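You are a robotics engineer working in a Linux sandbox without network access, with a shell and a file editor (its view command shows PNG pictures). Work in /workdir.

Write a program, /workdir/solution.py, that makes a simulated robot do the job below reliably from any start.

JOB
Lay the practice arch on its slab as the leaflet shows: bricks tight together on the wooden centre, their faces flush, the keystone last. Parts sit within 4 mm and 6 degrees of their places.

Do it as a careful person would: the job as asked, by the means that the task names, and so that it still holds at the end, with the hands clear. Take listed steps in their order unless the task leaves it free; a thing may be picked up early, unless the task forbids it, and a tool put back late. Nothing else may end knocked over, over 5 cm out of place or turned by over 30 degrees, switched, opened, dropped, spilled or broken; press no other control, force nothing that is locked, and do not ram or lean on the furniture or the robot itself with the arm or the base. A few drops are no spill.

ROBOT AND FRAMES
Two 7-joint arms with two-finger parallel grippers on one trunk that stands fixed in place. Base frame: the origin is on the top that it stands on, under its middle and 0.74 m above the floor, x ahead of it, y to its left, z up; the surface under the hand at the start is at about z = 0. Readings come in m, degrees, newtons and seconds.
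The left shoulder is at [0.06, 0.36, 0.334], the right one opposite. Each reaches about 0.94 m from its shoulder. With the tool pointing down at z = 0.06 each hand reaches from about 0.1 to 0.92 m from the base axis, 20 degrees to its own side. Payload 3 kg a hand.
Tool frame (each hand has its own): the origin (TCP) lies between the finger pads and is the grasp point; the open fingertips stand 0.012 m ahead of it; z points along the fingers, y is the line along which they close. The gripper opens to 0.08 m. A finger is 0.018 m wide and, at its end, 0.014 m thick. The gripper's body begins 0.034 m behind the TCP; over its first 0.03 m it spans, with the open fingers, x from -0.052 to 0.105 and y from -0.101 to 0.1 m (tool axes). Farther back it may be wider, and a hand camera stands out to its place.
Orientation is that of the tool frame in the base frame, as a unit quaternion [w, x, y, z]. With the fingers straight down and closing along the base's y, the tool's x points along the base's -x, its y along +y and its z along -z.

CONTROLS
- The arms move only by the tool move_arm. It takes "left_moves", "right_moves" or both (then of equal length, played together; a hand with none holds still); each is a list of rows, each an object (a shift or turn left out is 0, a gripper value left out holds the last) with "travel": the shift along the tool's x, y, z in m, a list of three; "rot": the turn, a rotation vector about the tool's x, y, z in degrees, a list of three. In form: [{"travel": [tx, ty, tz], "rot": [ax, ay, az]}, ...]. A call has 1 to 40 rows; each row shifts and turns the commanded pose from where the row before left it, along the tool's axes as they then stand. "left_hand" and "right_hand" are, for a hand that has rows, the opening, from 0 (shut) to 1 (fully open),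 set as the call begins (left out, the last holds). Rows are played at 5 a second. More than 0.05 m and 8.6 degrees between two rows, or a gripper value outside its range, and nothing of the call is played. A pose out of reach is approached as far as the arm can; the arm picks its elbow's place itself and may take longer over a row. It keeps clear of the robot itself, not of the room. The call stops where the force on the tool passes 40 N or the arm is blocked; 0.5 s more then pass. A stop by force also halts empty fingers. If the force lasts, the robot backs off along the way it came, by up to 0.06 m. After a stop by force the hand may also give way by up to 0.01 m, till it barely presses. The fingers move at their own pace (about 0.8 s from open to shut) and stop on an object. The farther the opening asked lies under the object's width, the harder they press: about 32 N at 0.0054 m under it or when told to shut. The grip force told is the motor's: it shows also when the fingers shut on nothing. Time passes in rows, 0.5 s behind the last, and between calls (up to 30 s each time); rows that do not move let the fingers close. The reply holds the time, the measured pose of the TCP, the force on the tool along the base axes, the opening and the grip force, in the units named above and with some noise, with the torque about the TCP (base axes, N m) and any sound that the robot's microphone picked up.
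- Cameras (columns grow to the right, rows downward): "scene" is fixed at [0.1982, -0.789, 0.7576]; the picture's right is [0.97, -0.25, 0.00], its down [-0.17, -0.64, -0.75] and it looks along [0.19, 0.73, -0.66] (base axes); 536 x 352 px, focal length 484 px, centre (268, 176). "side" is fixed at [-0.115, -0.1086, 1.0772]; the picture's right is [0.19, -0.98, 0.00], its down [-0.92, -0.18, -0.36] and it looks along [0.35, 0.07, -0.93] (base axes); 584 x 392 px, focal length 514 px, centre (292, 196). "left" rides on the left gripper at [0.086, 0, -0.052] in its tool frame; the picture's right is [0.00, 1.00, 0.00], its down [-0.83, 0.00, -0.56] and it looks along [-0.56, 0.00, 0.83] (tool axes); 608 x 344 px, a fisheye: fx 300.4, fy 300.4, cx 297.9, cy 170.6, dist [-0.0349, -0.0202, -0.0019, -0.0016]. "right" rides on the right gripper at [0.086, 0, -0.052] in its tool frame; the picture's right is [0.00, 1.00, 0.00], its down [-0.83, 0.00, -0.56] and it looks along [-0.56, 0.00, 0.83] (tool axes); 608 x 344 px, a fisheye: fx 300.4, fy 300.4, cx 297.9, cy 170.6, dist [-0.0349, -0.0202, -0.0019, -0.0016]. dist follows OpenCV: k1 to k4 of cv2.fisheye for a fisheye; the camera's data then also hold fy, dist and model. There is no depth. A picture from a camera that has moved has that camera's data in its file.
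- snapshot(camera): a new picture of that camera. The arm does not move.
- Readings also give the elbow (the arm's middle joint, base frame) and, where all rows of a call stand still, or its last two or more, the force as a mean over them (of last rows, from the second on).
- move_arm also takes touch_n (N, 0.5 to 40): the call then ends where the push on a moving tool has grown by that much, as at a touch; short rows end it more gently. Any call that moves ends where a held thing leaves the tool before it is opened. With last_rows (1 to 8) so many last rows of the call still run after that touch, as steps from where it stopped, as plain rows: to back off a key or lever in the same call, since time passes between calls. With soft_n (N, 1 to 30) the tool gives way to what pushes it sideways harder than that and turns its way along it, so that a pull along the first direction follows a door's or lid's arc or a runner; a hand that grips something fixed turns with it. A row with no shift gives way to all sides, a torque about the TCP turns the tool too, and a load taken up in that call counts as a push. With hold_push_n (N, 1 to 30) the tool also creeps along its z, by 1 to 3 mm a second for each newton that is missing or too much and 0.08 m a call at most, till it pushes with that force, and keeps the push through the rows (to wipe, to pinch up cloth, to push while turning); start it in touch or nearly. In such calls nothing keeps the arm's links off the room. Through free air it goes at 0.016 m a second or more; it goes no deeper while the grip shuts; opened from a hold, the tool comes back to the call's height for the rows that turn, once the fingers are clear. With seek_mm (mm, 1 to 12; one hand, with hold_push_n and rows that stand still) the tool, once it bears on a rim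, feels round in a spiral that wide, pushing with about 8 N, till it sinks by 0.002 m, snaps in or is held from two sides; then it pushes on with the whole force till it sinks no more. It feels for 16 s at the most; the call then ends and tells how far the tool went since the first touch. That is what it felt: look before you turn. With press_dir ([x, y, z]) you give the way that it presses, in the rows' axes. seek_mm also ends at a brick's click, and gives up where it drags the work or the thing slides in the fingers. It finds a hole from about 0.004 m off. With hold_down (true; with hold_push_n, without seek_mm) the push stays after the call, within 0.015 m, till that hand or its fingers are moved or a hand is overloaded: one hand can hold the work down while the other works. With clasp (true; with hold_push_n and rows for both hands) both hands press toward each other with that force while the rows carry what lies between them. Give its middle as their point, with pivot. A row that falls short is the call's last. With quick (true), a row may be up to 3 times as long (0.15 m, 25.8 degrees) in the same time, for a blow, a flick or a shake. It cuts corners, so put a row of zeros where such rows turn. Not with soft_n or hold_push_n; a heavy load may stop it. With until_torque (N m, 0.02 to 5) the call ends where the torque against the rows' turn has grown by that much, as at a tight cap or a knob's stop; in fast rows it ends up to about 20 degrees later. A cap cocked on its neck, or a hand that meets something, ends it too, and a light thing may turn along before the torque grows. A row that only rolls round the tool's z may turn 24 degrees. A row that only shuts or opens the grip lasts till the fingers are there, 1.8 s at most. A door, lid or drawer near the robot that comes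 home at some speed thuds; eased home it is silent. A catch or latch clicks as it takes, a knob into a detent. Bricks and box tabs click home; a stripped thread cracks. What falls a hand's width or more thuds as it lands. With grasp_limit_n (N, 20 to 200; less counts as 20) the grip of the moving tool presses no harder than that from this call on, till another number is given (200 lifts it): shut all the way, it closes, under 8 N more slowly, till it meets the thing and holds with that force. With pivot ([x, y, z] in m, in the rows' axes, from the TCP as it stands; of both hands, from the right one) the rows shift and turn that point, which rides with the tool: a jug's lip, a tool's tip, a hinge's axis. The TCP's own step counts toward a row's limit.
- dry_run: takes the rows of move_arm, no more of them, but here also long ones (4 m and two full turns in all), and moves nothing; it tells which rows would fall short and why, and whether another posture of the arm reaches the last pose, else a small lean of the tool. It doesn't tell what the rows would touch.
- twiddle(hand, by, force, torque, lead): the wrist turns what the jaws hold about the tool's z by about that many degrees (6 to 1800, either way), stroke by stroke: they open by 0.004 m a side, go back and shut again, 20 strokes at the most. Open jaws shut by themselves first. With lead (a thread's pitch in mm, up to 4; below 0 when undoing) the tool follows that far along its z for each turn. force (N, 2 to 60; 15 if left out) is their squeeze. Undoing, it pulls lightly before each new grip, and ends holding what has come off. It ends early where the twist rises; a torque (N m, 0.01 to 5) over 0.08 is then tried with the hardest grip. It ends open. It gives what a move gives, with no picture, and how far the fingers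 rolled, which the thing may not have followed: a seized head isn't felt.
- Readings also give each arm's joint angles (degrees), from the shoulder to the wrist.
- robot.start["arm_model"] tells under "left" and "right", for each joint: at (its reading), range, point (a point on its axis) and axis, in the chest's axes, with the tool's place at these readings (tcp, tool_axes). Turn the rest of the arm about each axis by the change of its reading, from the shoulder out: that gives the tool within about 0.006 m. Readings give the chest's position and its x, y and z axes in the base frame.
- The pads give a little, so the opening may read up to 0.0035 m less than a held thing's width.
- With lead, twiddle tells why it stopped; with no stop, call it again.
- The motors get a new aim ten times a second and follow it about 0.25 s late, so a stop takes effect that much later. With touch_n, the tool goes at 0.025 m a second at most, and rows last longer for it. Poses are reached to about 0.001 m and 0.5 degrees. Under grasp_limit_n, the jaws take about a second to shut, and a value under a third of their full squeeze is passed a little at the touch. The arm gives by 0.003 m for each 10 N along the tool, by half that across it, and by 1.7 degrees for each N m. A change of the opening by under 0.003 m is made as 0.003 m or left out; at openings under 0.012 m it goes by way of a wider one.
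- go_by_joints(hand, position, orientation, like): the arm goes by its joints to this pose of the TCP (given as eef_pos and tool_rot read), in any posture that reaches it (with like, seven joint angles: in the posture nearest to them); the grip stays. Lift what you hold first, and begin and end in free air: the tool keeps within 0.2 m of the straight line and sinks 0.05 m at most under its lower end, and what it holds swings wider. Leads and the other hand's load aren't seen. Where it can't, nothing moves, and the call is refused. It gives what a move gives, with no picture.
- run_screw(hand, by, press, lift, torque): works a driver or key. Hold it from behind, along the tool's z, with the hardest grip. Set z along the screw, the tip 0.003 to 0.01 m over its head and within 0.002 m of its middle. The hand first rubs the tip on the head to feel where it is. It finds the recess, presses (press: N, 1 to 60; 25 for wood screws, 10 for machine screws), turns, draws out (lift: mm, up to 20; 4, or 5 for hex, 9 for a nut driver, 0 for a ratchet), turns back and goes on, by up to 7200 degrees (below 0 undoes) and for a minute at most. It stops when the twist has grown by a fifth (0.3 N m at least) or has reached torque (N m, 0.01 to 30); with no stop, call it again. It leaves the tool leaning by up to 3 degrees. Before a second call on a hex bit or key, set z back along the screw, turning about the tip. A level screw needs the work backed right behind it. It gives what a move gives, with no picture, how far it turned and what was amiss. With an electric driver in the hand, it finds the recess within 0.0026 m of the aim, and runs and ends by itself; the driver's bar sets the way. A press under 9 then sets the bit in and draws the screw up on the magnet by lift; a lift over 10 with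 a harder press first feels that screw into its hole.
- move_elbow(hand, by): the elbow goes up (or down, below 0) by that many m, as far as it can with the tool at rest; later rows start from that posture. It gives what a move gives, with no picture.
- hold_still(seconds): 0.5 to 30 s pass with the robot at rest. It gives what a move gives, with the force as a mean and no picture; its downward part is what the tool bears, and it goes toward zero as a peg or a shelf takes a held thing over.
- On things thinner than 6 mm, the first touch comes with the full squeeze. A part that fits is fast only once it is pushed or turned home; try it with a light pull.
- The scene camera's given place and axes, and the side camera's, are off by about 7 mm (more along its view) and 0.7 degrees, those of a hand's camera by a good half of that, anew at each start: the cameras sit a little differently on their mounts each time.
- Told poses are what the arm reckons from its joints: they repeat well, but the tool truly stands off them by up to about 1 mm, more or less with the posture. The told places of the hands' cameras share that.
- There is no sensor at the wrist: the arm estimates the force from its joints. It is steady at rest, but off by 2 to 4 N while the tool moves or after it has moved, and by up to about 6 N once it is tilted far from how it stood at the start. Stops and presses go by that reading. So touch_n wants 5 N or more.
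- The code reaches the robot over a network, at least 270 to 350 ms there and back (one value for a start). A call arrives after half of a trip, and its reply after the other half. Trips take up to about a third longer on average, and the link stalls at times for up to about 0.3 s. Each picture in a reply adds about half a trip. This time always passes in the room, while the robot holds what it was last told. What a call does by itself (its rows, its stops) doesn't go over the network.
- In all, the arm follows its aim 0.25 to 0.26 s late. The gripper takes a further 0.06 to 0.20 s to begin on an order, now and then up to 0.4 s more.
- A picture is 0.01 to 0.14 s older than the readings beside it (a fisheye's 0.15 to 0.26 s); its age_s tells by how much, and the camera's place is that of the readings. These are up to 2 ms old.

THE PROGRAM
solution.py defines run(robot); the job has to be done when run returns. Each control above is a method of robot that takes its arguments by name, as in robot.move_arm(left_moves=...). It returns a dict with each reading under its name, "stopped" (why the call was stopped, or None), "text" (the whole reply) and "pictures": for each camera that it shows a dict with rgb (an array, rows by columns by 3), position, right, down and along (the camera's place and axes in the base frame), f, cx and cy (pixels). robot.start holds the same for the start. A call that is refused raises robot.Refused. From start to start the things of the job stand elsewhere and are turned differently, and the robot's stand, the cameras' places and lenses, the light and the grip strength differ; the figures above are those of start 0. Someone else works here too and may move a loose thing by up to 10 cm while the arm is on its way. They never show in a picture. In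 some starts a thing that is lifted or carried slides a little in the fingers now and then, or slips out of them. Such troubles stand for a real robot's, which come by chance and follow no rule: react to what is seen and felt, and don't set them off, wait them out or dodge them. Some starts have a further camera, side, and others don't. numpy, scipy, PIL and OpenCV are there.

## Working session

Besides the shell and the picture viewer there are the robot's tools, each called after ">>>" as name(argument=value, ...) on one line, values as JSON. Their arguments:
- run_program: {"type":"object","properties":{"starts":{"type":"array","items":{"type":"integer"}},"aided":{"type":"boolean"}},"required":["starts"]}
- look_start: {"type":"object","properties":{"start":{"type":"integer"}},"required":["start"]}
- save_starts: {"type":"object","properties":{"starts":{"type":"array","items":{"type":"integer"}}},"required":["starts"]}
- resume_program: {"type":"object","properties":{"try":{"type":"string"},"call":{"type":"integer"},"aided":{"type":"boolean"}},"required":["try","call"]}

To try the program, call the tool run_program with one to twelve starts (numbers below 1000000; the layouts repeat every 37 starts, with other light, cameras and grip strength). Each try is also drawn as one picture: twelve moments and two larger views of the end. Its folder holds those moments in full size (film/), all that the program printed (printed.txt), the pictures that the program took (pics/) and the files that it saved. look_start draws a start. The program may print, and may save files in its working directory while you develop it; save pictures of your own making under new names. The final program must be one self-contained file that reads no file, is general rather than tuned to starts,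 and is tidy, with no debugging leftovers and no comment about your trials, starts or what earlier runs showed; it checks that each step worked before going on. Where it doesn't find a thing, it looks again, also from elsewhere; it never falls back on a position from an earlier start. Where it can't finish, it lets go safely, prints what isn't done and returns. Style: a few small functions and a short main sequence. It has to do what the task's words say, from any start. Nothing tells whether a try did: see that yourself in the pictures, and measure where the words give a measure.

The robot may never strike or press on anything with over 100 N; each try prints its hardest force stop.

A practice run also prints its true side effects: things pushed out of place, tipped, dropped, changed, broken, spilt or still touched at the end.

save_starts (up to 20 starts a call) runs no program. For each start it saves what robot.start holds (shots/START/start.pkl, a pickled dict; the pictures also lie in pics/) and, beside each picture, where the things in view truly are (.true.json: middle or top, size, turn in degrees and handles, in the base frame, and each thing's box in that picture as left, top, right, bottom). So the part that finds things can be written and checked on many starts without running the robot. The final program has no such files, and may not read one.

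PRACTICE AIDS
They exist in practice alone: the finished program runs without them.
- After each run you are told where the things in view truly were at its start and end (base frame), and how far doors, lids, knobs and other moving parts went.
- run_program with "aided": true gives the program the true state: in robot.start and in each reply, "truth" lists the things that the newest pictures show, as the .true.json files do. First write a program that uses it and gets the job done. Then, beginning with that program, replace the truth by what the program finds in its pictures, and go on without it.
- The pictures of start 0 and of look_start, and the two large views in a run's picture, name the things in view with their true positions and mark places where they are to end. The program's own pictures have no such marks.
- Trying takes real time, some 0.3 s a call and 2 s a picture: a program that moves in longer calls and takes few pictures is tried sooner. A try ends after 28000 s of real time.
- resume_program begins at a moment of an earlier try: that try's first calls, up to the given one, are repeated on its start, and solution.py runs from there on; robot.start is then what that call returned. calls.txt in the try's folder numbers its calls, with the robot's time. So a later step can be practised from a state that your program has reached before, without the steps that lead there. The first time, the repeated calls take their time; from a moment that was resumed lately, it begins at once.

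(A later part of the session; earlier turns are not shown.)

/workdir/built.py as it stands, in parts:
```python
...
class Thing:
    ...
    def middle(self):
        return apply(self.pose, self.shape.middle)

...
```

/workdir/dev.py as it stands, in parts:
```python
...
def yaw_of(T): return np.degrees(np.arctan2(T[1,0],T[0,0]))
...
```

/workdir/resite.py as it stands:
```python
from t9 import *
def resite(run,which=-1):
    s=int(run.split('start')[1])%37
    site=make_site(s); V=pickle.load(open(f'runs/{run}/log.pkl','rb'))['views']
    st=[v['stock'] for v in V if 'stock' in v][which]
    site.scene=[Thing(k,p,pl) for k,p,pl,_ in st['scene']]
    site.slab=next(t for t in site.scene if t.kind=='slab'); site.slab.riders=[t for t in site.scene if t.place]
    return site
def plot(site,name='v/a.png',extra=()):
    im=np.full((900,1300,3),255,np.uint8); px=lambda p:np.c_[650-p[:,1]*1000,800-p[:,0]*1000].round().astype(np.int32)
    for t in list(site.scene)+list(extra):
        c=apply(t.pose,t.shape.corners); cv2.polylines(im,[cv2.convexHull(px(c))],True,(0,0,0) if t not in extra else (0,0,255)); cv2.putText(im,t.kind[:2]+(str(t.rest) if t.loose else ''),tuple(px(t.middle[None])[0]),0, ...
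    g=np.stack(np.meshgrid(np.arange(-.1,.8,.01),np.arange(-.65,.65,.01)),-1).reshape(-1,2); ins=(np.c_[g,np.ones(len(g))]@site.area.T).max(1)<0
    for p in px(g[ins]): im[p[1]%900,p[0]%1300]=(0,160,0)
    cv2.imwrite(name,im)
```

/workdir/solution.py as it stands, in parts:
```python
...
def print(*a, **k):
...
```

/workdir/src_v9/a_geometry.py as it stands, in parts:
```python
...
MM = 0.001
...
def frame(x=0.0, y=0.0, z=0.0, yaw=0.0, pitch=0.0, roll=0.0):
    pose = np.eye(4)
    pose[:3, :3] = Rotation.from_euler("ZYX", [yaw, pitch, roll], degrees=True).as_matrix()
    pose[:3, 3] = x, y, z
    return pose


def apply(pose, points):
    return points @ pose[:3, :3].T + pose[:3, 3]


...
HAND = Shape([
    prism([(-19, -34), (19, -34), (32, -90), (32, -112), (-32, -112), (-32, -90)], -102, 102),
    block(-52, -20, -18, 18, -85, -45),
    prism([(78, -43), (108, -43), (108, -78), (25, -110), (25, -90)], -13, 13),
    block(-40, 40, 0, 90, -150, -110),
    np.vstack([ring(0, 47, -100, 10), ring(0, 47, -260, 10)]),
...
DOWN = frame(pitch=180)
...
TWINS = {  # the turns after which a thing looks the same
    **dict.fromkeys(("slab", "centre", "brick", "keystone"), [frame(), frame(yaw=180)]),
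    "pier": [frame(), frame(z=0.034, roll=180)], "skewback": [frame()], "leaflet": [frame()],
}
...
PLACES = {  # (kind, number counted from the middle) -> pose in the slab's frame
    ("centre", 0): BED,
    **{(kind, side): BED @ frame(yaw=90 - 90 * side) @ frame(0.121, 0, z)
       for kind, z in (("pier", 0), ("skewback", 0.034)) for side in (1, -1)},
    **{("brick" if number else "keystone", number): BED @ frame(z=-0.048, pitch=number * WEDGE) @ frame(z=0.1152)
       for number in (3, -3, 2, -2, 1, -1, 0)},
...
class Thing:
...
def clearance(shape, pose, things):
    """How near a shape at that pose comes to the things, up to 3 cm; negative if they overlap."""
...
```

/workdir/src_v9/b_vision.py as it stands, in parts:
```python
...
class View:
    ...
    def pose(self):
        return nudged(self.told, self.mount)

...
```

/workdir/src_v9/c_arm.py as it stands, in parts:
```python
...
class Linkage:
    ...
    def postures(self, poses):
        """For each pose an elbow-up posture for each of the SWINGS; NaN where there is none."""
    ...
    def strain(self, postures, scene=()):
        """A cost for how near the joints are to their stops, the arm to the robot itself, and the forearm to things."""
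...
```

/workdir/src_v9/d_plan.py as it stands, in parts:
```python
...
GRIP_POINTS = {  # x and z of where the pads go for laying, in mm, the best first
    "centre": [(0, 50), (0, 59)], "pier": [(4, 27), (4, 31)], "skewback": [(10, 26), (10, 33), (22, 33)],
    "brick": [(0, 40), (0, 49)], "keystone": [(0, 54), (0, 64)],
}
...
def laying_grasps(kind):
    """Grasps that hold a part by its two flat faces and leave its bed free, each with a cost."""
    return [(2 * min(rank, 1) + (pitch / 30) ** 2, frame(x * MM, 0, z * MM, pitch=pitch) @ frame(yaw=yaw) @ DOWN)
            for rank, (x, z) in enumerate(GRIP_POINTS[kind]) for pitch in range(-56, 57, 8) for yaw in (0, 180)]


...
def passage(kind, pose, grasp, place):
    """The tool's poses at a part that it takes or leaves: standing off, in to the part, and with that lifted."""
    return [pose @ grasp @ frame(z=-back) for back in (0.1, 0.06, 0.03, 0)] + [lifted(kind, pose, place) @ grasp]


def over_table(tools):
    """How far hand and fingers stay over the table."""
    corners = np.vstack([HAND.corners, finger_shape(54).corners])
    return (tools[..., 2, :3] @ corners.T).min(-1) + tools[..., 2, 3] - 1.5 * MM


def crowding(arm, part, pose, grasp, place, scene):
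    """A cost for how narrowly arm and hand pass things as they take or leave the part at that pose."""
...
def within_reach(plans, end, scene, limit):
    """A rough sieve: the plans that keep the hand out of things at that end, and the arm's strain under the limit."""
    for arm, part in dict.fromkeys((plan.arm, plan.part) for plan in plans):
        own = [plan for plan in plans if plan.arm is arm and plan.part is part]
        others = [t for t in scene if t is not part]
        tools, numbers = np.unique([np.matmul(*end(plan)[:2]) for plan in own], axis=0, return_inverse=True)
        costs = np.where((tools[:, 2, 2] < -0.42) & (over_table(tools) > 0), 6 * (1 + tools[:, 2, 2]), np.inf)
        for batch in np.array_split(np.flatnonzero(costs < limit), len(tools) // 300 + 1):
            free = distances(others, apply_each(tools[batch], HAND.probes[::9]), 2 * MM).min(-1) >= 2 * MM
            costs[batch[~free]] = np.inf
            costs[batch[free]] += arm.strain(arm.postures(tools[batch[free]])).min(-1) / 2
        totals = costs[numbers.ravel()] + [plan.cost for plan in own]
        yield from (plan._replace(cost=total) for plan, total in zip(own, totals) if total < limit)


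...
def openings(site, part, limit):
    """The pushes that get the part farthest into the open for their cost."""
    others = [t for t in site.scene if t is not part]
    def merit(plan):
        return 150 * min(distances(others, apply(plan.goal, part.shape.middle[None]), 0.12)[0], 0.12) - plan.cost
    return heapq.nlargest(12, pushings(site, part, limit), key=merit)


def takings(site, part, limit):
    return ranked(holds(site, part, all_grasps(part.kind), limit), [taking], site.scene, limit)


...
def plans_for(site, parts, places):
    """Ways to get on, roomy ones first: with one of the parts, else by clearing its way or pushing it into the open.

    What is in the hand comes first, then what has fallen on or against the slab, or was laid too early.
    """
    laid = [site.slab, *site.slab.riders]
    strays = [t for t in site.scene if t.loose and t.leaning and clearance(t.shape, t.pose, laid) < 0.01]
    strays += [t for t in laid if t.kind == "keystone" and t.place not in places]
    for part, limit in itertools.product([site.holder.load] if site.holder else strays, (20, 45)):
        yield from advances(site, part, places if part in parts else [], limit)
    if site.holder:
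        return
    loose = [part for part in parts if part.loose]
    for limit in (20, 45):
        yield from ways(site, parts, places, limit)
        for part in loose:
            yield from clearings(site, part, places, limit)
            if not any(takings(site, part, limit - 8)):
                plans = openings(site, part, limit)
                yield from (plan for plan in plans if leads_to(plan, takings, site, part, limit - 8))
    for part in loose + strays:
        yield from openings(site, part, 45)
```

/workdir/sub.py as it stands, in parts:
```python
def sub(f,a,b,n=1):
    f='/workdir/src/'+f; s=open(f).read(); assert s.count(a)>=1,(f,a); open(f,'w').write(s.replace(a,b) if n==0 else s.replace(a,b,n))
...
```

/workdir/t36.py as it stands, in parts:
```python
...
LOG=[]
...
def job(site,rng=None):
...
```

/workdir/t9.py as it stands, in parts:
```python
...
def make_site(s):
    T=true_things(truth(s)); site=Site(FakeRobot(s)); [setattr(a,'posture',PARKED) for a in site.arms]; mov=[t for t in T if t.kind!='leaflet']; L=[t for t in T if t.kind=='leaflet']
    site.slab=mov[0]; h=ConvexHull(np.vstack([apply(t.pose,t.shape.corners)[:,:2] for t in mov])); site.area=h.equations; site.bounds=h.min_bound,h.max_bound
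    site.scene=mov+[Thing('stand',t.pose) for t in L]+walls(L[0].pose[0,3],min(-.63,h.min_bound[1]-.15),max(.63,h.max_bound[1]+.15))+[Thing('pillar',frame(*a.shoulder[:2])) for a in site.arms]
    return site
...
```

```bash
cd /workdir; export OMP_NUM_THREADS=1; cat > t47.py <<'E'
from resite import *
site=resite('030_start87',1)
for t in site.scene: print(t.kind,t.place,t.pose[:3,3].round(4).tolist(),round(yaw_of(t.pose),1))
ref=make_site(13)
print('true slab',ref.slab.pose[:3,3].round(4).tolist(),yaw_of(ref.slab.pose))
def table(site,place):
    kind=place[0]; goal=site.slab.pose@PLACES[place]; part=Thing(kind,frame(0.4,-0.6))
    scene=[t for t in site.scene if not t.loose]
    rows=[]
    for arm in site.arms:
        for c,g in laying_grasps(kind):
            poses=passage(kind,goal,g,place)
            post=arm.postures(np.array(poses)); st=arm.strain(post,scene).max(0)
            cr=crowding(arm,part,goal,g,place,scene)
            tool=goal@g
            rough=6*(1+tool[2,2])+arm.strain(arm.postures(tool[None])).min()/2
            if st.min()<400: rows.append((c+cr+rough,arm.name,(g[:3,3]*1000).round().tolist(),round(np.degrees(np.arcsin(g[0,2]))),round(g[1,1]),'c %.1f crowd %.1f rough %.1f strain %.1f'%(c,cr,rough,st.min()),'tz %.2f'%tool[2,2],post[3,st.argmin()].round()))
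    for r in sorted(rows,key=lambda r:r[0])[:12]: print(r)
for place in [('brick',-3)]:
    print(place); table(site,place)
E
python t47.py
```

```text
wall None [0.6471, 0.0, 0.0] 0.0
wall None [0.0, -0.63, 0.0] -90.0
wall None [0.0, 0.63, 0.0] 90.0
pillar None [0.06, 0.36, 0.0] 0.0
pillar None [0.06, -0.36, 0.0] 0.0
slab None [0.2192, 0.1077, 0.0014] -1.6
skewback ('skewback', 1) [0.3408, 0.1037, 0.0627] -1.1
keystone None [0.4083, -0.1979, 0.0007] 38.1
skewback ('skewback', -1) [0.0998, 0.1103, 0.0623] 178.0
pier ('pier', -1) [0.0981, 0.1103, 0.0283] 179.0
brick None [0.2305, -0.4092, 0.0] -64.2
brick ('brick', 3) [0.2913, 0.1054, 0.07] -1.4
brick None [0.1005, -0.1597, 0.0] -19.1
brick None [0.2618, -0.2733, 0.0002] 39.8
brick None [0.2393, 0.3013, 0.0] 83.1
centre ('centre', 0) [0.2193, 0.1069, 0.0283] -1.7
stand None [0.6471, -0.022, 0.0] 1.0
pier ('pier', 1) [0.3398, 0.1034, 0.0283] -1.7
true slab [0.22, 0.109, 0.0] -1.0
('brick', -3)
(np.float64(5.69999358207035), 'right', [0.0, 0.0, 40.0], -56, -1, 'c 3.5 crowd 1.9 rough 0.3 strain 1.5', 'tz -0.95', array([  3.,  45.,  68., 138., -43.,  38., -74.]))
(np.float64(7.158687729044754), 'right', [0.0, 0.0, 49.0], -56, -1, 'c 5.5 crowd 1.3 rough 0.4 strain 2.5', 'tz -0.95', array([  2.,  45.,  70., 138., -43.,  38., -73.]))
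(np.float64(50.78040182823041), 'right', [0.0, 0.0, 40.0], -56, 1, 'c 3.5 crowd 46.4 rough 0.9 strain 90.6', 'tz -0.95', array([ 10.,  34.,  62., 140., -25.,  31.,  94.]))
(np.float64(104.5595118240193), 'right', [0.0, 0.0, 40.0], -48, -1, 'c 2.6 crowd 101.6 rough 0.4 strain 201.0', 'tz -0.99', array([  9.,  36.,  65., 139., -43.,  35., -70.]))
(np.float64(123.58669677459166), 'right', [0.0, 0.0, 49.0], -56, 1, 'c 5.5 crowd 116.9 rough 1.2 strain 233.7', 'tz -0.95', array([  9.,  33.,  64., 140., -25.,  32.,  95.]))
```

View /workdir/runs/030_start87/film.png

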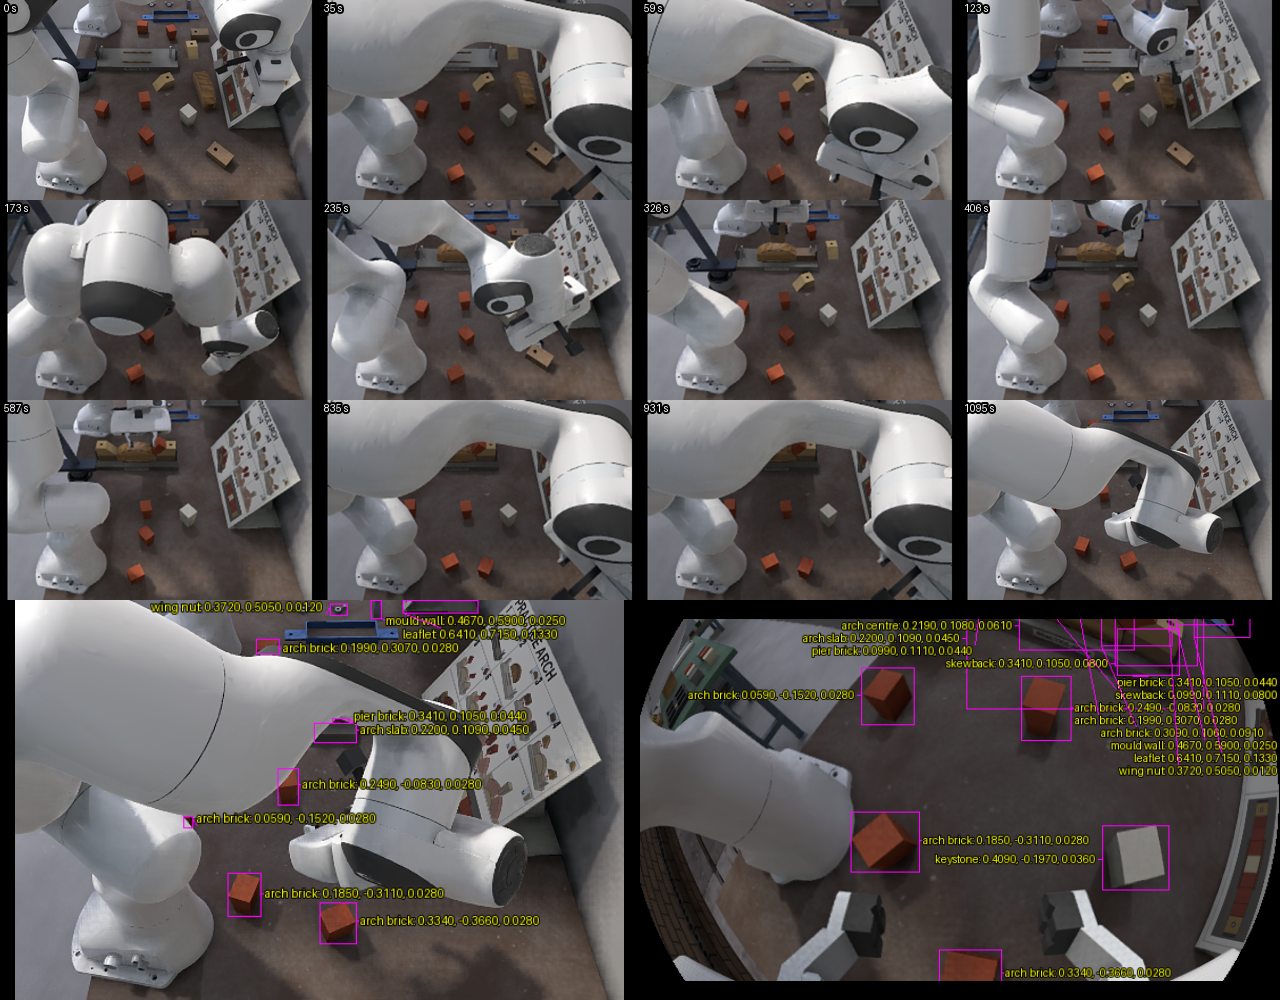

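```bash
cd /workdir; export OMP_NUM_THREADS=1; cat >> t47.py <<'E'
print('over table')
for c,g in laying_grasps('brick'):
    if abs(g[0,2])>.7: print((g[:3,3]*1000).round(),round(np.degrees(np.arcsin(g[0,2]))),round(g[1,1]),'%.1f'%(over_table(g)*1000), '%.1f'%(apply(g,HAND.corners)[:,2].min()*1000), 'self %.1f'%(1000*clearance(HAND,g,[Thing('brick',np.eye(4))])))
for s in (site,ref):
  for part in [t for t in s.scene if t.kind=='brick' and t.loose]:
    out=[]
    for arm in s.arms:
      for c,g in laying_grasps('brick'):
        if g[0,2]<-.8 and g[1,1]<0:
          for tw in TWINS['brick']:
            out.append(round(crowding(arm,part,part.pose,tw@g,None,s.scene),1))
    print(part.pose[:3,3].round(4).tolist(),out)
E
python t47.py | tail -32
```

```text
(np.float64(5.69999358207035), 'right', [0.0, 0.0, 40.0], -56, -1, 'c 3.5 crowd 1.9 rough 0.3 strain 1.5', 'tz -0.95', array([  3.,  45.,  68., 138., -43.,  38., -74.]))
(np.float64(7.158687729044754), 'right', [0.0, 0.0, 49.0], -56, -1, 'c 5.5 crowd 1.3 rough 0.4 strain 2.5', 'tz -0.95', array([  2.,  45.,  70., 138., -43.,  38., -73.]))
(np.float64(50.78040182823041), 'right', [0.0, 0.0, 40.0], -56, 1, 'c 3.5 crowd 46.4 rough 0.9 strain 90.6', 'tz -0.95', array([ 10.,  34.,  62., 140., -25.,  31.,  94.]))
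(np.float64(104.5595118240193), 'right', [0.0, 0.0, 40.0], -48, -1, 'c 2.6 crowd 101.6 rough 0.4 strain 201.0', 'tz -0.99', array([  9.,  36.,  65., 139., -43.,  35., -70.]))
(np.float64(123.58669677459166), 'right', [0.0, 0.0, 49.0], -56, 1, 'c 5.5 crowd 116.9 rough 1.2 strain 233.7', 'tz -0.95', array([  9.,  33.,  64., 140., -25.,  32.,  95.]))
over table
[ 0.  0. 40.] 56 1 -27.0 -25.5 self 9.8
[ 0.  0. 40.] 56 -1 20.6 22.1 self 9.8
[ 0.  0. 40.] 48 1 -13.0 -11.5 self 9.8
[ 0.  0. 40.] 48 -1 22.7 31.5 self 9.8
[ 0.  0. 40.] -48 1 22.7 31.5 self 9.8
[ 0.  0. 40.] -48 -1 -13.0 -11.5 self 9.8
[ 0.  0. 40.] -56 1 20.6 22.1 self 9.8
[ 0.  0. 40.] -56 -1 -27.0 -25.5 self 9.8
[ 0.  0. 49.] 56 1 -18.0 -16.5 self 14.9
[ 0.  0. 49.] 56 -1 29.6 31.1 self 14.9
[ 0.  0. 49.] 48 1 -4.0 -2.5 self 15.8
[ 0.  0. 49.] 48 -1 31.7 40.5 self 15.8
[ 0.  0. 49.] -48 1 31.7 40.5 self 15.8
[ 0.  0. 49.] -48 -1 -4.0 -2.5 self 15.8
[ 0.  0. 49.] -56 1 29.6 31.1 self 14.9
[ 0.  0. 49.] -56 -1 -18.0 -16.5 self 14.9
[0.2305, -0.4092, 0.0] [inf, inf, inf, inf, inf, inf, inf, inf]
[0.1005, -0.1597, 0.0] [inf, inf, inf, inf, inf, inf, inf, inf]
[0.2618, -0.2733, 0.0002] [inf, inf, inf, inf, inf, inf, inf, inf]
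[0.2393, 0.3013, 0.0] [inf, inf, inf, inf, inf, inf, inf, inf]
[0.255, -0.121, 0.0] [inf, inf, inf, inf, inf, inf, inf, inf]
[0.24, 0.302, 0.0] [inf, inf, inf, inf, inf, inf, inf, inf]
[0.371, 0.265, 0.0] [inf, inf, inf, inf, inf, inf, inf, inf]
[0.102, -0.159, 0.0] [inf, inf, inf, inf, inf, inf, inf, inf]
[0.231, -0.408, 0.0] [inf, inf, inf, inf, inf, inf, inf, inf]
[0.262, -0.272, 0.0] [inf, inf, inf, inf, inf, inf, inf, inf]
```

```bash
cd /workdir; export OMP_NUM_THREADS=1; cat > t48.py <<'E'
from t9 import *
import built
for s in range(37):
    site=make_site(s); p=site.slab.pose
    ends=apply(p,np.array([[.172,0,0],[-.172,0,0]]))
    near=min(norm(t.middle[:2]) for t in site.scene if t.loose)
    print(s,p[:2,3].round(3).tolist(),round(yaw_of(p)),'nearest end %.3f'%norm(ends[:,:2],axis=1).min(),'stand %.2f'%[t for t in site.scene if t.kind=='stand'][0].pose[0,3],'near part %.2f'%near)
E
python t48.py
```

```text
0 [0.328, 0.003] -91 nearest end 0.366 stand 0.62 near part 0.16
1 [0.364, -0.049] -88 nearest end 0.379 stand 0.63 near part 0.13
2 [0.352, -0.032] -91 nearest end 0.382 stand 0.63 near part 0.21
3 [0.349, -0.433] -91 nearest end 0.438 stand 0.62 near part 0.21
4 [0.354, -0.115] -87 nearest end 0.350 stand 0.65 near part 0.21
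5 [0.344, -0.052] -90 nearest end 0.364 stand 0.62 near part 0.20
6 [0.349, -0.006] -85 nearest end 0.373 stand 0.62 near part 0.21
7 [0.325, -0.011] -98 nearest end 0.351 stand 0.64 near part 0.13
8 [0.329, -0.053] -88 nearest end 0.344 stand 0.64 near part 0.13
9 [0.362, 0.075] -90 nearest end 0.375 stand 0.64 near part 0.14
10 [0.361, -0.046] -85 nearest end 0.368 stand 0.65 near part 0.12
11 [0.375, -0.001] -92 nearest end 0.407 stand 0.65 near part 0.17
12 [0.356, 0.001] -93 nearest end 0.387 stand 0.64 near part 0.18
13 [0.22, 0.109] -1 nearest end 0.122 stand 0.65 near part 0.19
14 [0.373, -0.043] -89 nearest end 0.392 stand 0.64 near part 0.18
15 [0.357, -0.015] -92 nearest end 0.395 stand 0.64 near part 0.18
16 [0.362, 0.025] -90 nearest end 0.391 stand 0.65 near part 0.14
17 [0.318, 0.022] 90 nearest end 0.352 stand 0.57 near part 0.14
18 [0.373, -0.06] -91 nearest end 0.392 stand 0.62 near part 0.13
19 [0.349, -0.05] -93 nearest end 0.378 stand 0.64 near part 0.10
20 [0.347, -0.188] -91 nearest end 0.350 stand 0.62 near part 0.16
21 [0.374, 0.057] -92 nearest end 0.386 stand 0.64 near part 0.17
22 [0.314, 0.178] -88 nearest end 0.320 stand 0.57 near part 0.10
23 [0.362, -0.525] -90 nearest end 0.506 stand 0.64 near part 0.29
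24 [0.335, -0.009] -97 nearest end 0.362 stand 0.64 near part 0.12
25 [0.386, -0.199] -92 nearest end 0.393 stand 0.64 near part 0.18
26 [0.348, -0.006] -88 nearest end 0.380 stand 0.65 near part 0.17
27 [0.362, -0.3] -90 nearest end 0.384 stand 0.62 near part 0.13
28 [0.342, -0.034] -86 nearest end 0.358 stand 0.64 near part 0.13
29 [0.344, -0.153] -86 nearest end 0.333 stand 0.63 near part 0.20
30 [0.386, 0.009] -90 nearest end 0.419 stand 0.65 near part 0.12
31 [0.35, -0.025] -88 nearest end 0.374 stand 0.64 near part 0.16
32 [0.368, 0.018] 91 nearest end 0.402 stand 0.64 near part 0.09
33 [0.373, -0.155] -91 nearest end 0.376 stand 0.62 near part 0.10
34 [0.373, -0.011] -90 nearest end 0.406 stand 0.63 near part 0.11
35 [0.382, 0.082] -85 nearest end 0.407 stand 0.64 near part 0.14
36 [0.353, 0.034] -88 nearest end 0.385 stand 0.64 near part 0.15
```

```bash
cd /workdir; export OMP_NUM_THREADS=1; cat > t49.py <<'E'
from resite import *
site=resite('030_start87',1)
def table(site,place):
    kind=place[0]; goal=site.slab.pose@PLACES[place]; part=Thing(kind,frame(0.4,-0.6))
    scene=[t for t in site.scene if not t.loose]
    rows=[]
    for arm in site.arms:
        for (x,z) in GRIP_POINTS[kind]:
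          for pitch in range(-80,81,8):
           for yaw in (0,180):
            g=frame(x*MM,0,z*MM,pitch=pitch)@frame(yaw=yaw)@DOWN
            if over_table(g)<0: continue
            poses=passage(kind,goal,g,place)
            post=arm.postures(np.array(poses)); st=arm.strain(post,scene).max(0)
            cr=crowding(arm,part,goal,g,place,scene)
            tool=goal@g
            if cr<200: rows.append((round(cr,1),arm.name,(x,z),pitch,yaw,'strain %.1f'%st.min(),'tz %.2f'%tool[2,2],'table %.0f'%(1000*over_table(g)),post[3,st.argmin()].round()))
    for r in sorted(rows,key=lambda r:r[0])[:8]: print(r)
for place in [('brick',-3),('brick',-2),('brick',-1)]:
    print(place); table(site,place)
site.scene=[t for t in site.scene if t.kind not in('skewback','brick')]
print('skew'); table(site,('skewback',-1))
site.scene=[t for t in site.scene if t.kind not in('pier',)]
print('pier'); table(site,('pier',-1))
E
python t49.py
```

```text
('brick', -3)
(np.float64(0.1), 'right', (0, 49), 72, 0, 'strain 0.0', 'tz -0.83', 'table 12', array([  8.,  36.,  63., 138.,   0.,  36.,  71.]))
(np.float64(0.2), 'right', (0, 49), 80, 0, 'strain 0.0', 'tz -0.75', 'table 4', array([  4.,  43.,  64., 136.,   0.,  40.,  69.]))
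(np.float64(0.6), 'right', (0, 40), 72, 0, 'strain 0.0', 'tz -0.83', 'table 3', array([ 10.,  36.,  61., 137.,   0.,  35.,  70.]))
(np.float64(1.8), 'right', (0, 49), 64, 0, 'strain 3.5', 'tz -0.90', 'table 20', array([  4.,  42.,  68., 139., -25.,  35.,  92.]))
(np.float64(2.2), 'right', (0, 40), 64, 0, 'strain 2.5', 'tz -0.90', 'table 11', array([  4.,  42.,  66., 138., -25.,  35.,  91.]))
(np.float64(3.1), 'left', (0, 49), 80, 0, 'strain 5.8', 'tz -0.75', 'table 4', array([ 85.,  -5., -26., 166.,  42.,  52.,  22.]))
(np.float64(5.7), 'left', (0, 40), 72, 0, 'strain 10.1', 'tz -0.83', 'table 3', array([ 61.,  -7.,   2., 168.,  43.,  45.,  23.]))
(np.float64(7.4), 'left', (0, 49), 72, 0, 'strain 14.7', 'tz -0.83', 'table 12', array([ 60.,  -9.,   4., 169.,  43.,  46.,  25.]))
('brick', -2)
(np.float64(0.0), 'right', (0, 49), 48, 0, 'strain 0.0', 'tz -0.93', 'table 32', array([ 11.,  25.,  61., 139.,   0.,  36.,  72.]))
(np.float64(0.0), 'right', (0, 49), 56, 0, 'strain 0.0', 'tz -0.86', 'table 30', array([  5.,  32.,  65., 137.,   0.,  39.,  70.]))
(np.float64(0.0), 'right', (0, 49), 64, 0, 'strain 0.0', 'tz -0.78', 'table 20', array([  1.,  39.,  66., 135.,   0.,  43.,  68.]))
(np.float64(0.0), 'right', (0, 49), 72, 0, 'strain 0.0', 'tz -0.69', 'table 12', array([ -1.,  46.,  67., 132.,   0.,  47.,  67.]))
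(np.float64(0.2), 'right', (0, 49), 80, 0, 'strain 0.0', 'tz -0.58', 'table 4', array([ -3.,  54.,  67., 130.,   0.,  52.,  66.]))
(np.float64(0.3), 'left', (0, 49), 72, 0, 'strain 0.5', 'tz -0.69', 'table 12', array([-32., -27.,  87., 158.,  56.,  82.,   4.]))
(np.float64(0.4), 'left', (0, 49), 80, 0, 'strain 0.3', 'tz -0.58', 'table 4', array([ -4.,   4.,  52., 157.,  36.,  68.,  18.]))
(np.float64(0.6), 'right', (0, 40), 72, 0, 'strain 0.0', 'tz -0.69', 'table 3', array([ -0.,  47.,  65., 132.,   0.,  47.,  66.]))
('brick', -1)
(np.float64(0.0), 'right', (0, 49), 40, 0, 'strain 0.0', 'tz -0.89', 'table 32', array([  4.,  28.,  64., 135.,   0.,  42.,  68.]))
(np.float64(0.0), 'right', (0, 49), 48, 0, 'strain 0.0', 'tz -0.82', 'table 32', array([ -0.,  36.,  66., 132.,   0.,  46.,  67.]))
(np.float64(0.0), 'right', (0, 49), 56, 0, 'strain 0.0', 'tz -0.73', 'table 30', array([ -3.,  43.,  67., 130.,   0.,  51.,  65.]))
(np.float64(0.0), 'right', (0, 49), 64, 0, 'strain 0.0', 'tz -0.63', 'table 20', array([ -5.,  50.,  67., 127.,   0.,  55.,  65.]))
(np.float64(0.1), 'left', (0, 49), 56, 0, 'strain 0.2', 'tz -0.73', 'table 30', array([ -2.,  -6.,  50., 157.,  37.,  66.,  18.]))
(np.float64(0.1), 'left', (0, 49), 72, 0, 'strain 0.1', 'tz -0.51', 'table 12', array([-49.,  61.,  77., 151., -20.,  70.,  65.]))
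(np.float64(0.1), 'right', (0, 49), 32, 0, 'strain 0.0', 'tz -0.94', 'table 32', array([ 10.,  21.,  60., 137.,   0.,  38.,  70.]))
(np.float64(0.1), 'right', (0, 49), 32, 180, 'strain 0.0', 'tz -0.94', 'table 27', array([  10.,   21.,   60.,  137.,    0.,   38., -110.]))
skew
(np.float64(0.0), 'right', (10, 26), -32, 180, 'strain 0.0', 'tz -0.85', 'table 9', array([ 15.,  36.,  59., 139.,   0.,  30.,  73.]))
(np.float64(0.0), 'right', (10, 33), -32, 180, 'strain 0.0', 'tz -0.85', 'table 16', array([ 14.,  36.,  61., 139.,   0.,  31.,  73.]))
(np.float64(0.0), 'right', (22, 33), -40, 180, 'strain 0.0', 'tz -0.77', 'table 16', array([ 10.,  43.,  63., 138.,   0.,  33.,  71.]))
(np.float64(0.1), 'right', (22, 33), -48, 180, 'strain 0.0', 'tz -0.67', 'table 16', array([  6.,  51.,  64., 136.,   0.,  37.,  69.]))
(np.float64(0.1), 'right', (22, 33), -32, 180, 'strain 0.2', 'tz -0.85', 'table 16', array([ 31.,  25.,  48., 139.,  25.,  33.,  56.]))
(np.float64(0.2), 'right', (10, 33), -40, 180, 'strain 0.0', 'tz -0.77', 'table 16', array([  9.,  43.,  63., 138.,   0.,  34.,  70.]))
(np.float64(1.3), 'right', (10, 26), -24, 180, 'strain 2.6', 'tz -0.91', 'table 9', array([ 11.,  40.,  62., 140., -25.,  30.,  94.]))
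(np.float64(1.3), 'right', (10, 33), -24, 180, 'strain 2.6', 'tz -0.91', 'table 16', array([ 10.,  40.,  64., 140., -25.,  31.,  95.]))
pier
(np.float64(9.2), 'right', (4, 31), 0, 0, 'strain 6.0', 'tz -1.00', 'table 17', array([ 18.,  44.,  61., 136., -67.,  41., -48.]))
(np.float64(46.7), 'right', (4, 27), -16, 180, 'strain 82.1', 'tz -0.96', 'table 11', array([ 18.,  42.,  55., 138., -42.,  28., 108.]))
(np.float64(46.7), 'right', (4, 31), -16, 180, 'strain 87.6', 'tz -0.96', 'table 15', array([ 17.,  42.,  57., 138., -42.,  29., 108.]))
```

```bash
cd /workdir; export OMP_NUM_THREADS=1; python - <<'E'
from sub import *
sub('d_plan.py','for pitch in range(-56, 57, 8)','for pitch in range(-64, 65, 8)')
sub('d_plan.py','(tools[:, 2, 2] < -0.42) & (over_table','(tools[:, 2, 2] < -0.4) & (over_table')
sub('d_plan.py','''    for part in loose + strays:
        yield from openings(site, part, 45)''','''    for part in loose + strays:
        if part.rest or not any(takings(site, part, 20)):
            yield from openings(site, part, 45)''')
E
cat > t50.py <<'E'
from t36 import *
rng=np.random.default_rng(int(sys.argv[1]))
for i in range(int(sys.argv[2])):
    site=make_site(13); d=rng.normal(0,1,4)*[.002,.002,.001,1]
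    site.slab.pose=site.slab.pose@frame(*d[:3],d[3]); t0=time.time(); LOG.clear()
    out=job(site)
    print((d*[1000,1000,1000,1]).round(1),round(time.time()-t0),' '.join(out),'max exc %.0f'%max(l[0] for l in LOG),flush=True)
E
(timeout 500 python t50.py 1 6 > o1.txt 2>&1 &) ; timeout 500 python t50.py 2 6 > o2.txt 2>&1; sleep 5; cat o1.txt o2.txt
```

```text
[ 0.7  1.6  0.3 -1.3] 22 cR2 pR6 pR14 sR0 sR13 bR1 bR11t64 bL0 bR6t40 bL11s8 bR20s15t35 kR0 max exc 2
[ 1.8  0.9 -0.5  0.6] 15 cR2 pR6 pR13 sR1 sR12 bR1 bR11t64 bL0 bR6t40 bL11s8 bR20s15t35 kR1 max exc 3
[0.7 0.6 0.  0.5] 15 cR2 pR6 pR14 sR1 sR12 bR1 bR11t64 bL0 bR6t40 bL11s8 bR20s15t35 kR0 max exc 2
[-1.5 -0.3 -0.5  0.6] 15 cR2 pR6 pR14 sR1 sR13 bR1 bR11t64 bL0 bR6t40 bL11s8 bR20s15t35 kR0 max exc 2
[ 0.1 -0.6 -0.8 -0.3] 14 cR2 pR6 pR14 sR0 sR13 bR1 bR11t64 bL0 bR6t40 bL11s8 bR20s15t35 kR0 max exc 2
[ 0.  -0.6  1.3  1. ] 16 cR2 pR6 pR14 sR1 sR13 bR1 bR11t64 bL0 bR6t40 bL11s8 bR20s15t35 kR0 max exc 3
[ 0.4 -1.  -0.4 -2.4] 17 cR2 pR6 pR14 sR0 sR14 bR1 bR12t64 bL0 bR7t40 bL11s8 bR20s15t35 kR0 max exc 2
[ 3.6  2.3 -0.3  0.8] 15 cR2 pR6 pR13 sR1 sR10 bR1 bR11t64 bL0 bR6t40 bL11s8 bR20s15t35 kR0 max exc 3
[ 0.6 -1.1  1.  -0.3] 15 cR2 pR6 pR14 sR0 sR13 bR1 bR11t64 bL0 bR6t40 bL11s8 bR20s15t35 kR0 max exc 3
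[-0.7 -1.6  0.5 -0.1] 14 cR2 pR6 pR14 sR0 sR14 bR1 bR11t64 bL0 bR6t40 bL11s8 bR20s15t35 kR0 max exc 3
[ 1.1 -1.2  0.1 -0.9] 16 cR2 pR6 pR14 sR0 sR13 bR1 bR11t64 bL0 bR6t40 bL11s8 bR20s15t35 kR0 max exc 2
[1.7 0.4 0.3 0.4] 18 cR2 pR6 pR13 sR1 sR12 bR1 bR11t64 bL0 bR6t40 bL11s8 bR20s15t35 kR0 max exc 6
```

```bash
cd /workdir; export OMP_NUM_THREADS=1; cat > t51.py <<'E'
from t36 import *
seed=int(sys.argv[1])
for s in map(int,sys.argv[2:]):
    rng=np.random.default_rng(seed*100+s)
    site=make_site(s)
    for t in site.scene:
        if t.kind in ('wall','pillar'): continue
        d=rng.normal(0,1,4)*[.0015,.0015,.0005,1.2]*([3,3,1,1] if t.kind=='stand' else 1)
        t.pose=t.pose@frame(*d[:3],d[3])
    t0=time.time(); LOG.clear()
    out=job(site)
    print(s,round(time.time()-t0),' '.join(o for o in out if len(o)>4 or int(o[2:])>12),'| exc %.0f'%max(l[0] for l in LOG),flush=True)
E
(timeout 560 python t51.py 1 $(seq 0 2 36) > o1.txt 2>&1 &) ; timeout 560 python t51.py 1 $(seq 1 2 35) > o2.txt 2>&1; sleep 10; cat o1.txt o2.txt | sort -n
```

```text
0 29 cR4s8 [bL3 x r0>0] | exc 6
1 19  | exc 2
2 47 cL3s8 pR9s8 [PUSH pL4 [-0.04  0.05]] [pL11s8 y r0>0] [PUSH sR4 [-0.07 -0.09]] sR9s15 [kR14s15 x r0>0] | exc 4
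3 26 cR9s8 bR16s8t41 [bL15s8 y r0>0] | exc 5
4 31 pR16s8 [bR7t50 x r0>0] | exc 6
5 37 cL4s8 pR15s15 [bL1 y r0>0] [kL2 y r0>0] [sR18s15t52 y r0>0] | exc 1
6 27 pL14s8 bR10s8 [bL4 x r0>0] bL17s25 | exc 1
7 18 sL11t40 | exc 2
8 24 pL13 [sR12s8t41 y r0>0] sL11s15 [bR2 x r0>0] | exc 3
9 26 pL11s8 bR4s8 | exc 2
10 17 sL7s15 bR16s15 | exc 1
11 25 cR8s15 pL14 | exc 3
12 19 pR18s15 sR15s25 | exc 1
13 24 pR13 sR13 bR11t64 bR6t40 bL12s8 [bR2 x r0>0] bR14s8 | exc 1
14 26 [bL4 x r0>0] | exc 6
15 18 bL9s15 | exc 1
16 29 [sR2 y r0>0] [pL15s8t50 y r0>0] sR10s15 bR9s15 kL6s8 | exc 5
17 23 cR3s8 sL5s8 sR32s35 bL9t40 bR11s15 | exc 6
18 20 cL10s15 pR11s15 sR7s8 | exc 2
19 31 [bR3 x r0>0] | exc 1
20 25 cL4s8 pR13 [pR13s8t50 y r0>0] pR16s8 [sR14s8t41 y r0>0] bL6s8 bL12s15 | exc 5
21 20 pR10s8 [pL12t40 y r0>0] bR5s8 | exc 1
22 29 cR8s15 pL14s8 [pL8t40 y r0>0] pR12s15 [bR4 x r0>0] [sL14s8t41 y r0>0] sL20t64 bR11s15 | exc 7
23 32 [cR12t50 y r0>0] bR9t40 bR16s15t35 [bL14 x r0>0] bR11t40 | exc 6
24 21  | exc 2
25 27 cL6s8 pR14s8 bR7t40 [bL3 x r0>0] kL16s25 | exc 2
26 26 bL10s15 bL14s15 | exc 1
27 22 cL8s8 sR9t48 bR16t40 bL18s25 [bL4 x r0>0] kR8t40 | exc 1
28 20 pL9s8 | exc 1
29 24 pL15s15 pL20s25 [bR2 x r0>0] bR15s15 | exc 2
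30 19 bR16s15 | exc 2
31 26 bL5s15 [bL1 x r0>0] | exc 1
32 18 cL5s8 kR9s15 | exc 1
33 38 cL6s8 bL8s8 [bR3 x r0>0] [bL1 x r0>0] | exc 7
34 26 cL5s8 pL15s15 bR4s8 kL5s8 | exc 2
35 28 cR9s8 pL9s8 pR17s15 bL11s8 [bR2 x r0>0] bR14s15 kL6s8 | exc 7
```

```bash
cd /workdir; cat final.sh; sh final.sh; cp -r src src_v10; cp solution.py final_v10.py; wc solution.py; python -c "import solution"; grep -n "#" solution.py | head -60
```

```text
cd /workdir; cat src/[a-y]_*.py > solution.py; python -c "import ast;ast.parse(open('solution.py').read())" && wc -l solution.py && md5sum solution.py
1586 solution.py
b76131f346c78502511a2fa6b3105a7f  solution.py
 1586 10291 79502 solution.py
23:# ---------------------------------------------------------------- poses and shapes
104:        self.groove = (bend > 0.95) & ~self.rim  # shows only from close by
174:TWINS = {  # the turns after which a thing looks the same
179:HUES = {  # log(red / green), log(green / blue)
192:RESTS = {kind: [lying(kind, *tip) for tip in [(0, 0), *tips]] for kind, tips in {  # ever farther from upright
200:PLACES = {  # (kind, number counted from the middle) -> pose in the slab's frame
213:        self.riders = []  # what has been laid on it
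269:# ---------------------------------------------------------------- seeing
460:        span = 30 if kind == "leaflet" else sweep / 2  # a leaflet faces the robot
511:TUMBLES = np.array([  # orientations, evenly spread
589:# ---------------------------------------------------------------- the arms' build
591:LINKS = [  # each joint's place in the link before it, and the number of its axis
595:BALLS = np.array([  # link, x, y, z and radius, in mm, of the balls that make up an arm
607:FROM_OWN, FROM_OTHER, FROM_TRUNK = RADII + MM * np.array([  # the balls, with the berth that the robot gives them
609:SWINGS = np.radians([0, 8, -8, 18, -18, 30, -30, 45, -45, 60, -60])[:, None]  # of the wrist round the tool
611:SLACK = (30, 25, 30, 14, 40, 40, 24)  # how far from its stops a joint is at ease
722:# ---------------------------------------------------------------- moving
741:        self.unseen, self.failed = 0, []  # looks in a row that missed the load; poses from which a step failed
884:# ---------------------------------------------------------------- planning
886:# Approach and grasp are tool poses in the part's frame, before and after the fingers have drawn it straight.
887:# A plan without a place sets the part down on the table, or pushes it along if its grasp lies beside the part.
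889:GRIP_POINTS = {  # x and z of where the pads go for laying, in mm, the best first
895:PUSHES = [(abs(roll) / 10, frame(pitch=pitch, roll=roll) @ frame(yaw=yaw) @ DOWN)  # tool poses for a push along x
897:LIFT = {"centre": 0.04, "pier": 0.076, "skewback": 0.045, "brick": 0.062, "keystone": 0.062}  # frees it from its place
1160:# ---------------------------------------------------------------- keeping track of things
1162:SURVEY = [  # eye, target and yaw for the left hand; the right hand's are their mirror images
1184:        self.doubts = []  # spots where things may have changed
1328:# ---------------------------------------------------------------- handling parts
1330:LOOKOUT_COSTS, LOOKOUTS = zip(*(  # tool poses beside the slab and across it, from which both its ends show past a load
1333:SLIDES = [frame(x * MM, 0, z * MM, pitch=pitch) for x, z, pitch in [  # ways in which a load can shift in the fingers
1336:DESCENTS = {  # the way into a place, in mm outward and up; parts on pins shun the end plate first, then the centre
1498:# ---------------------------------------------------------------- the job
1544:    if places in ([], STEPS[-1]) and site.inspected != len(site.laid):  # the arch, before and after its keystone
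```

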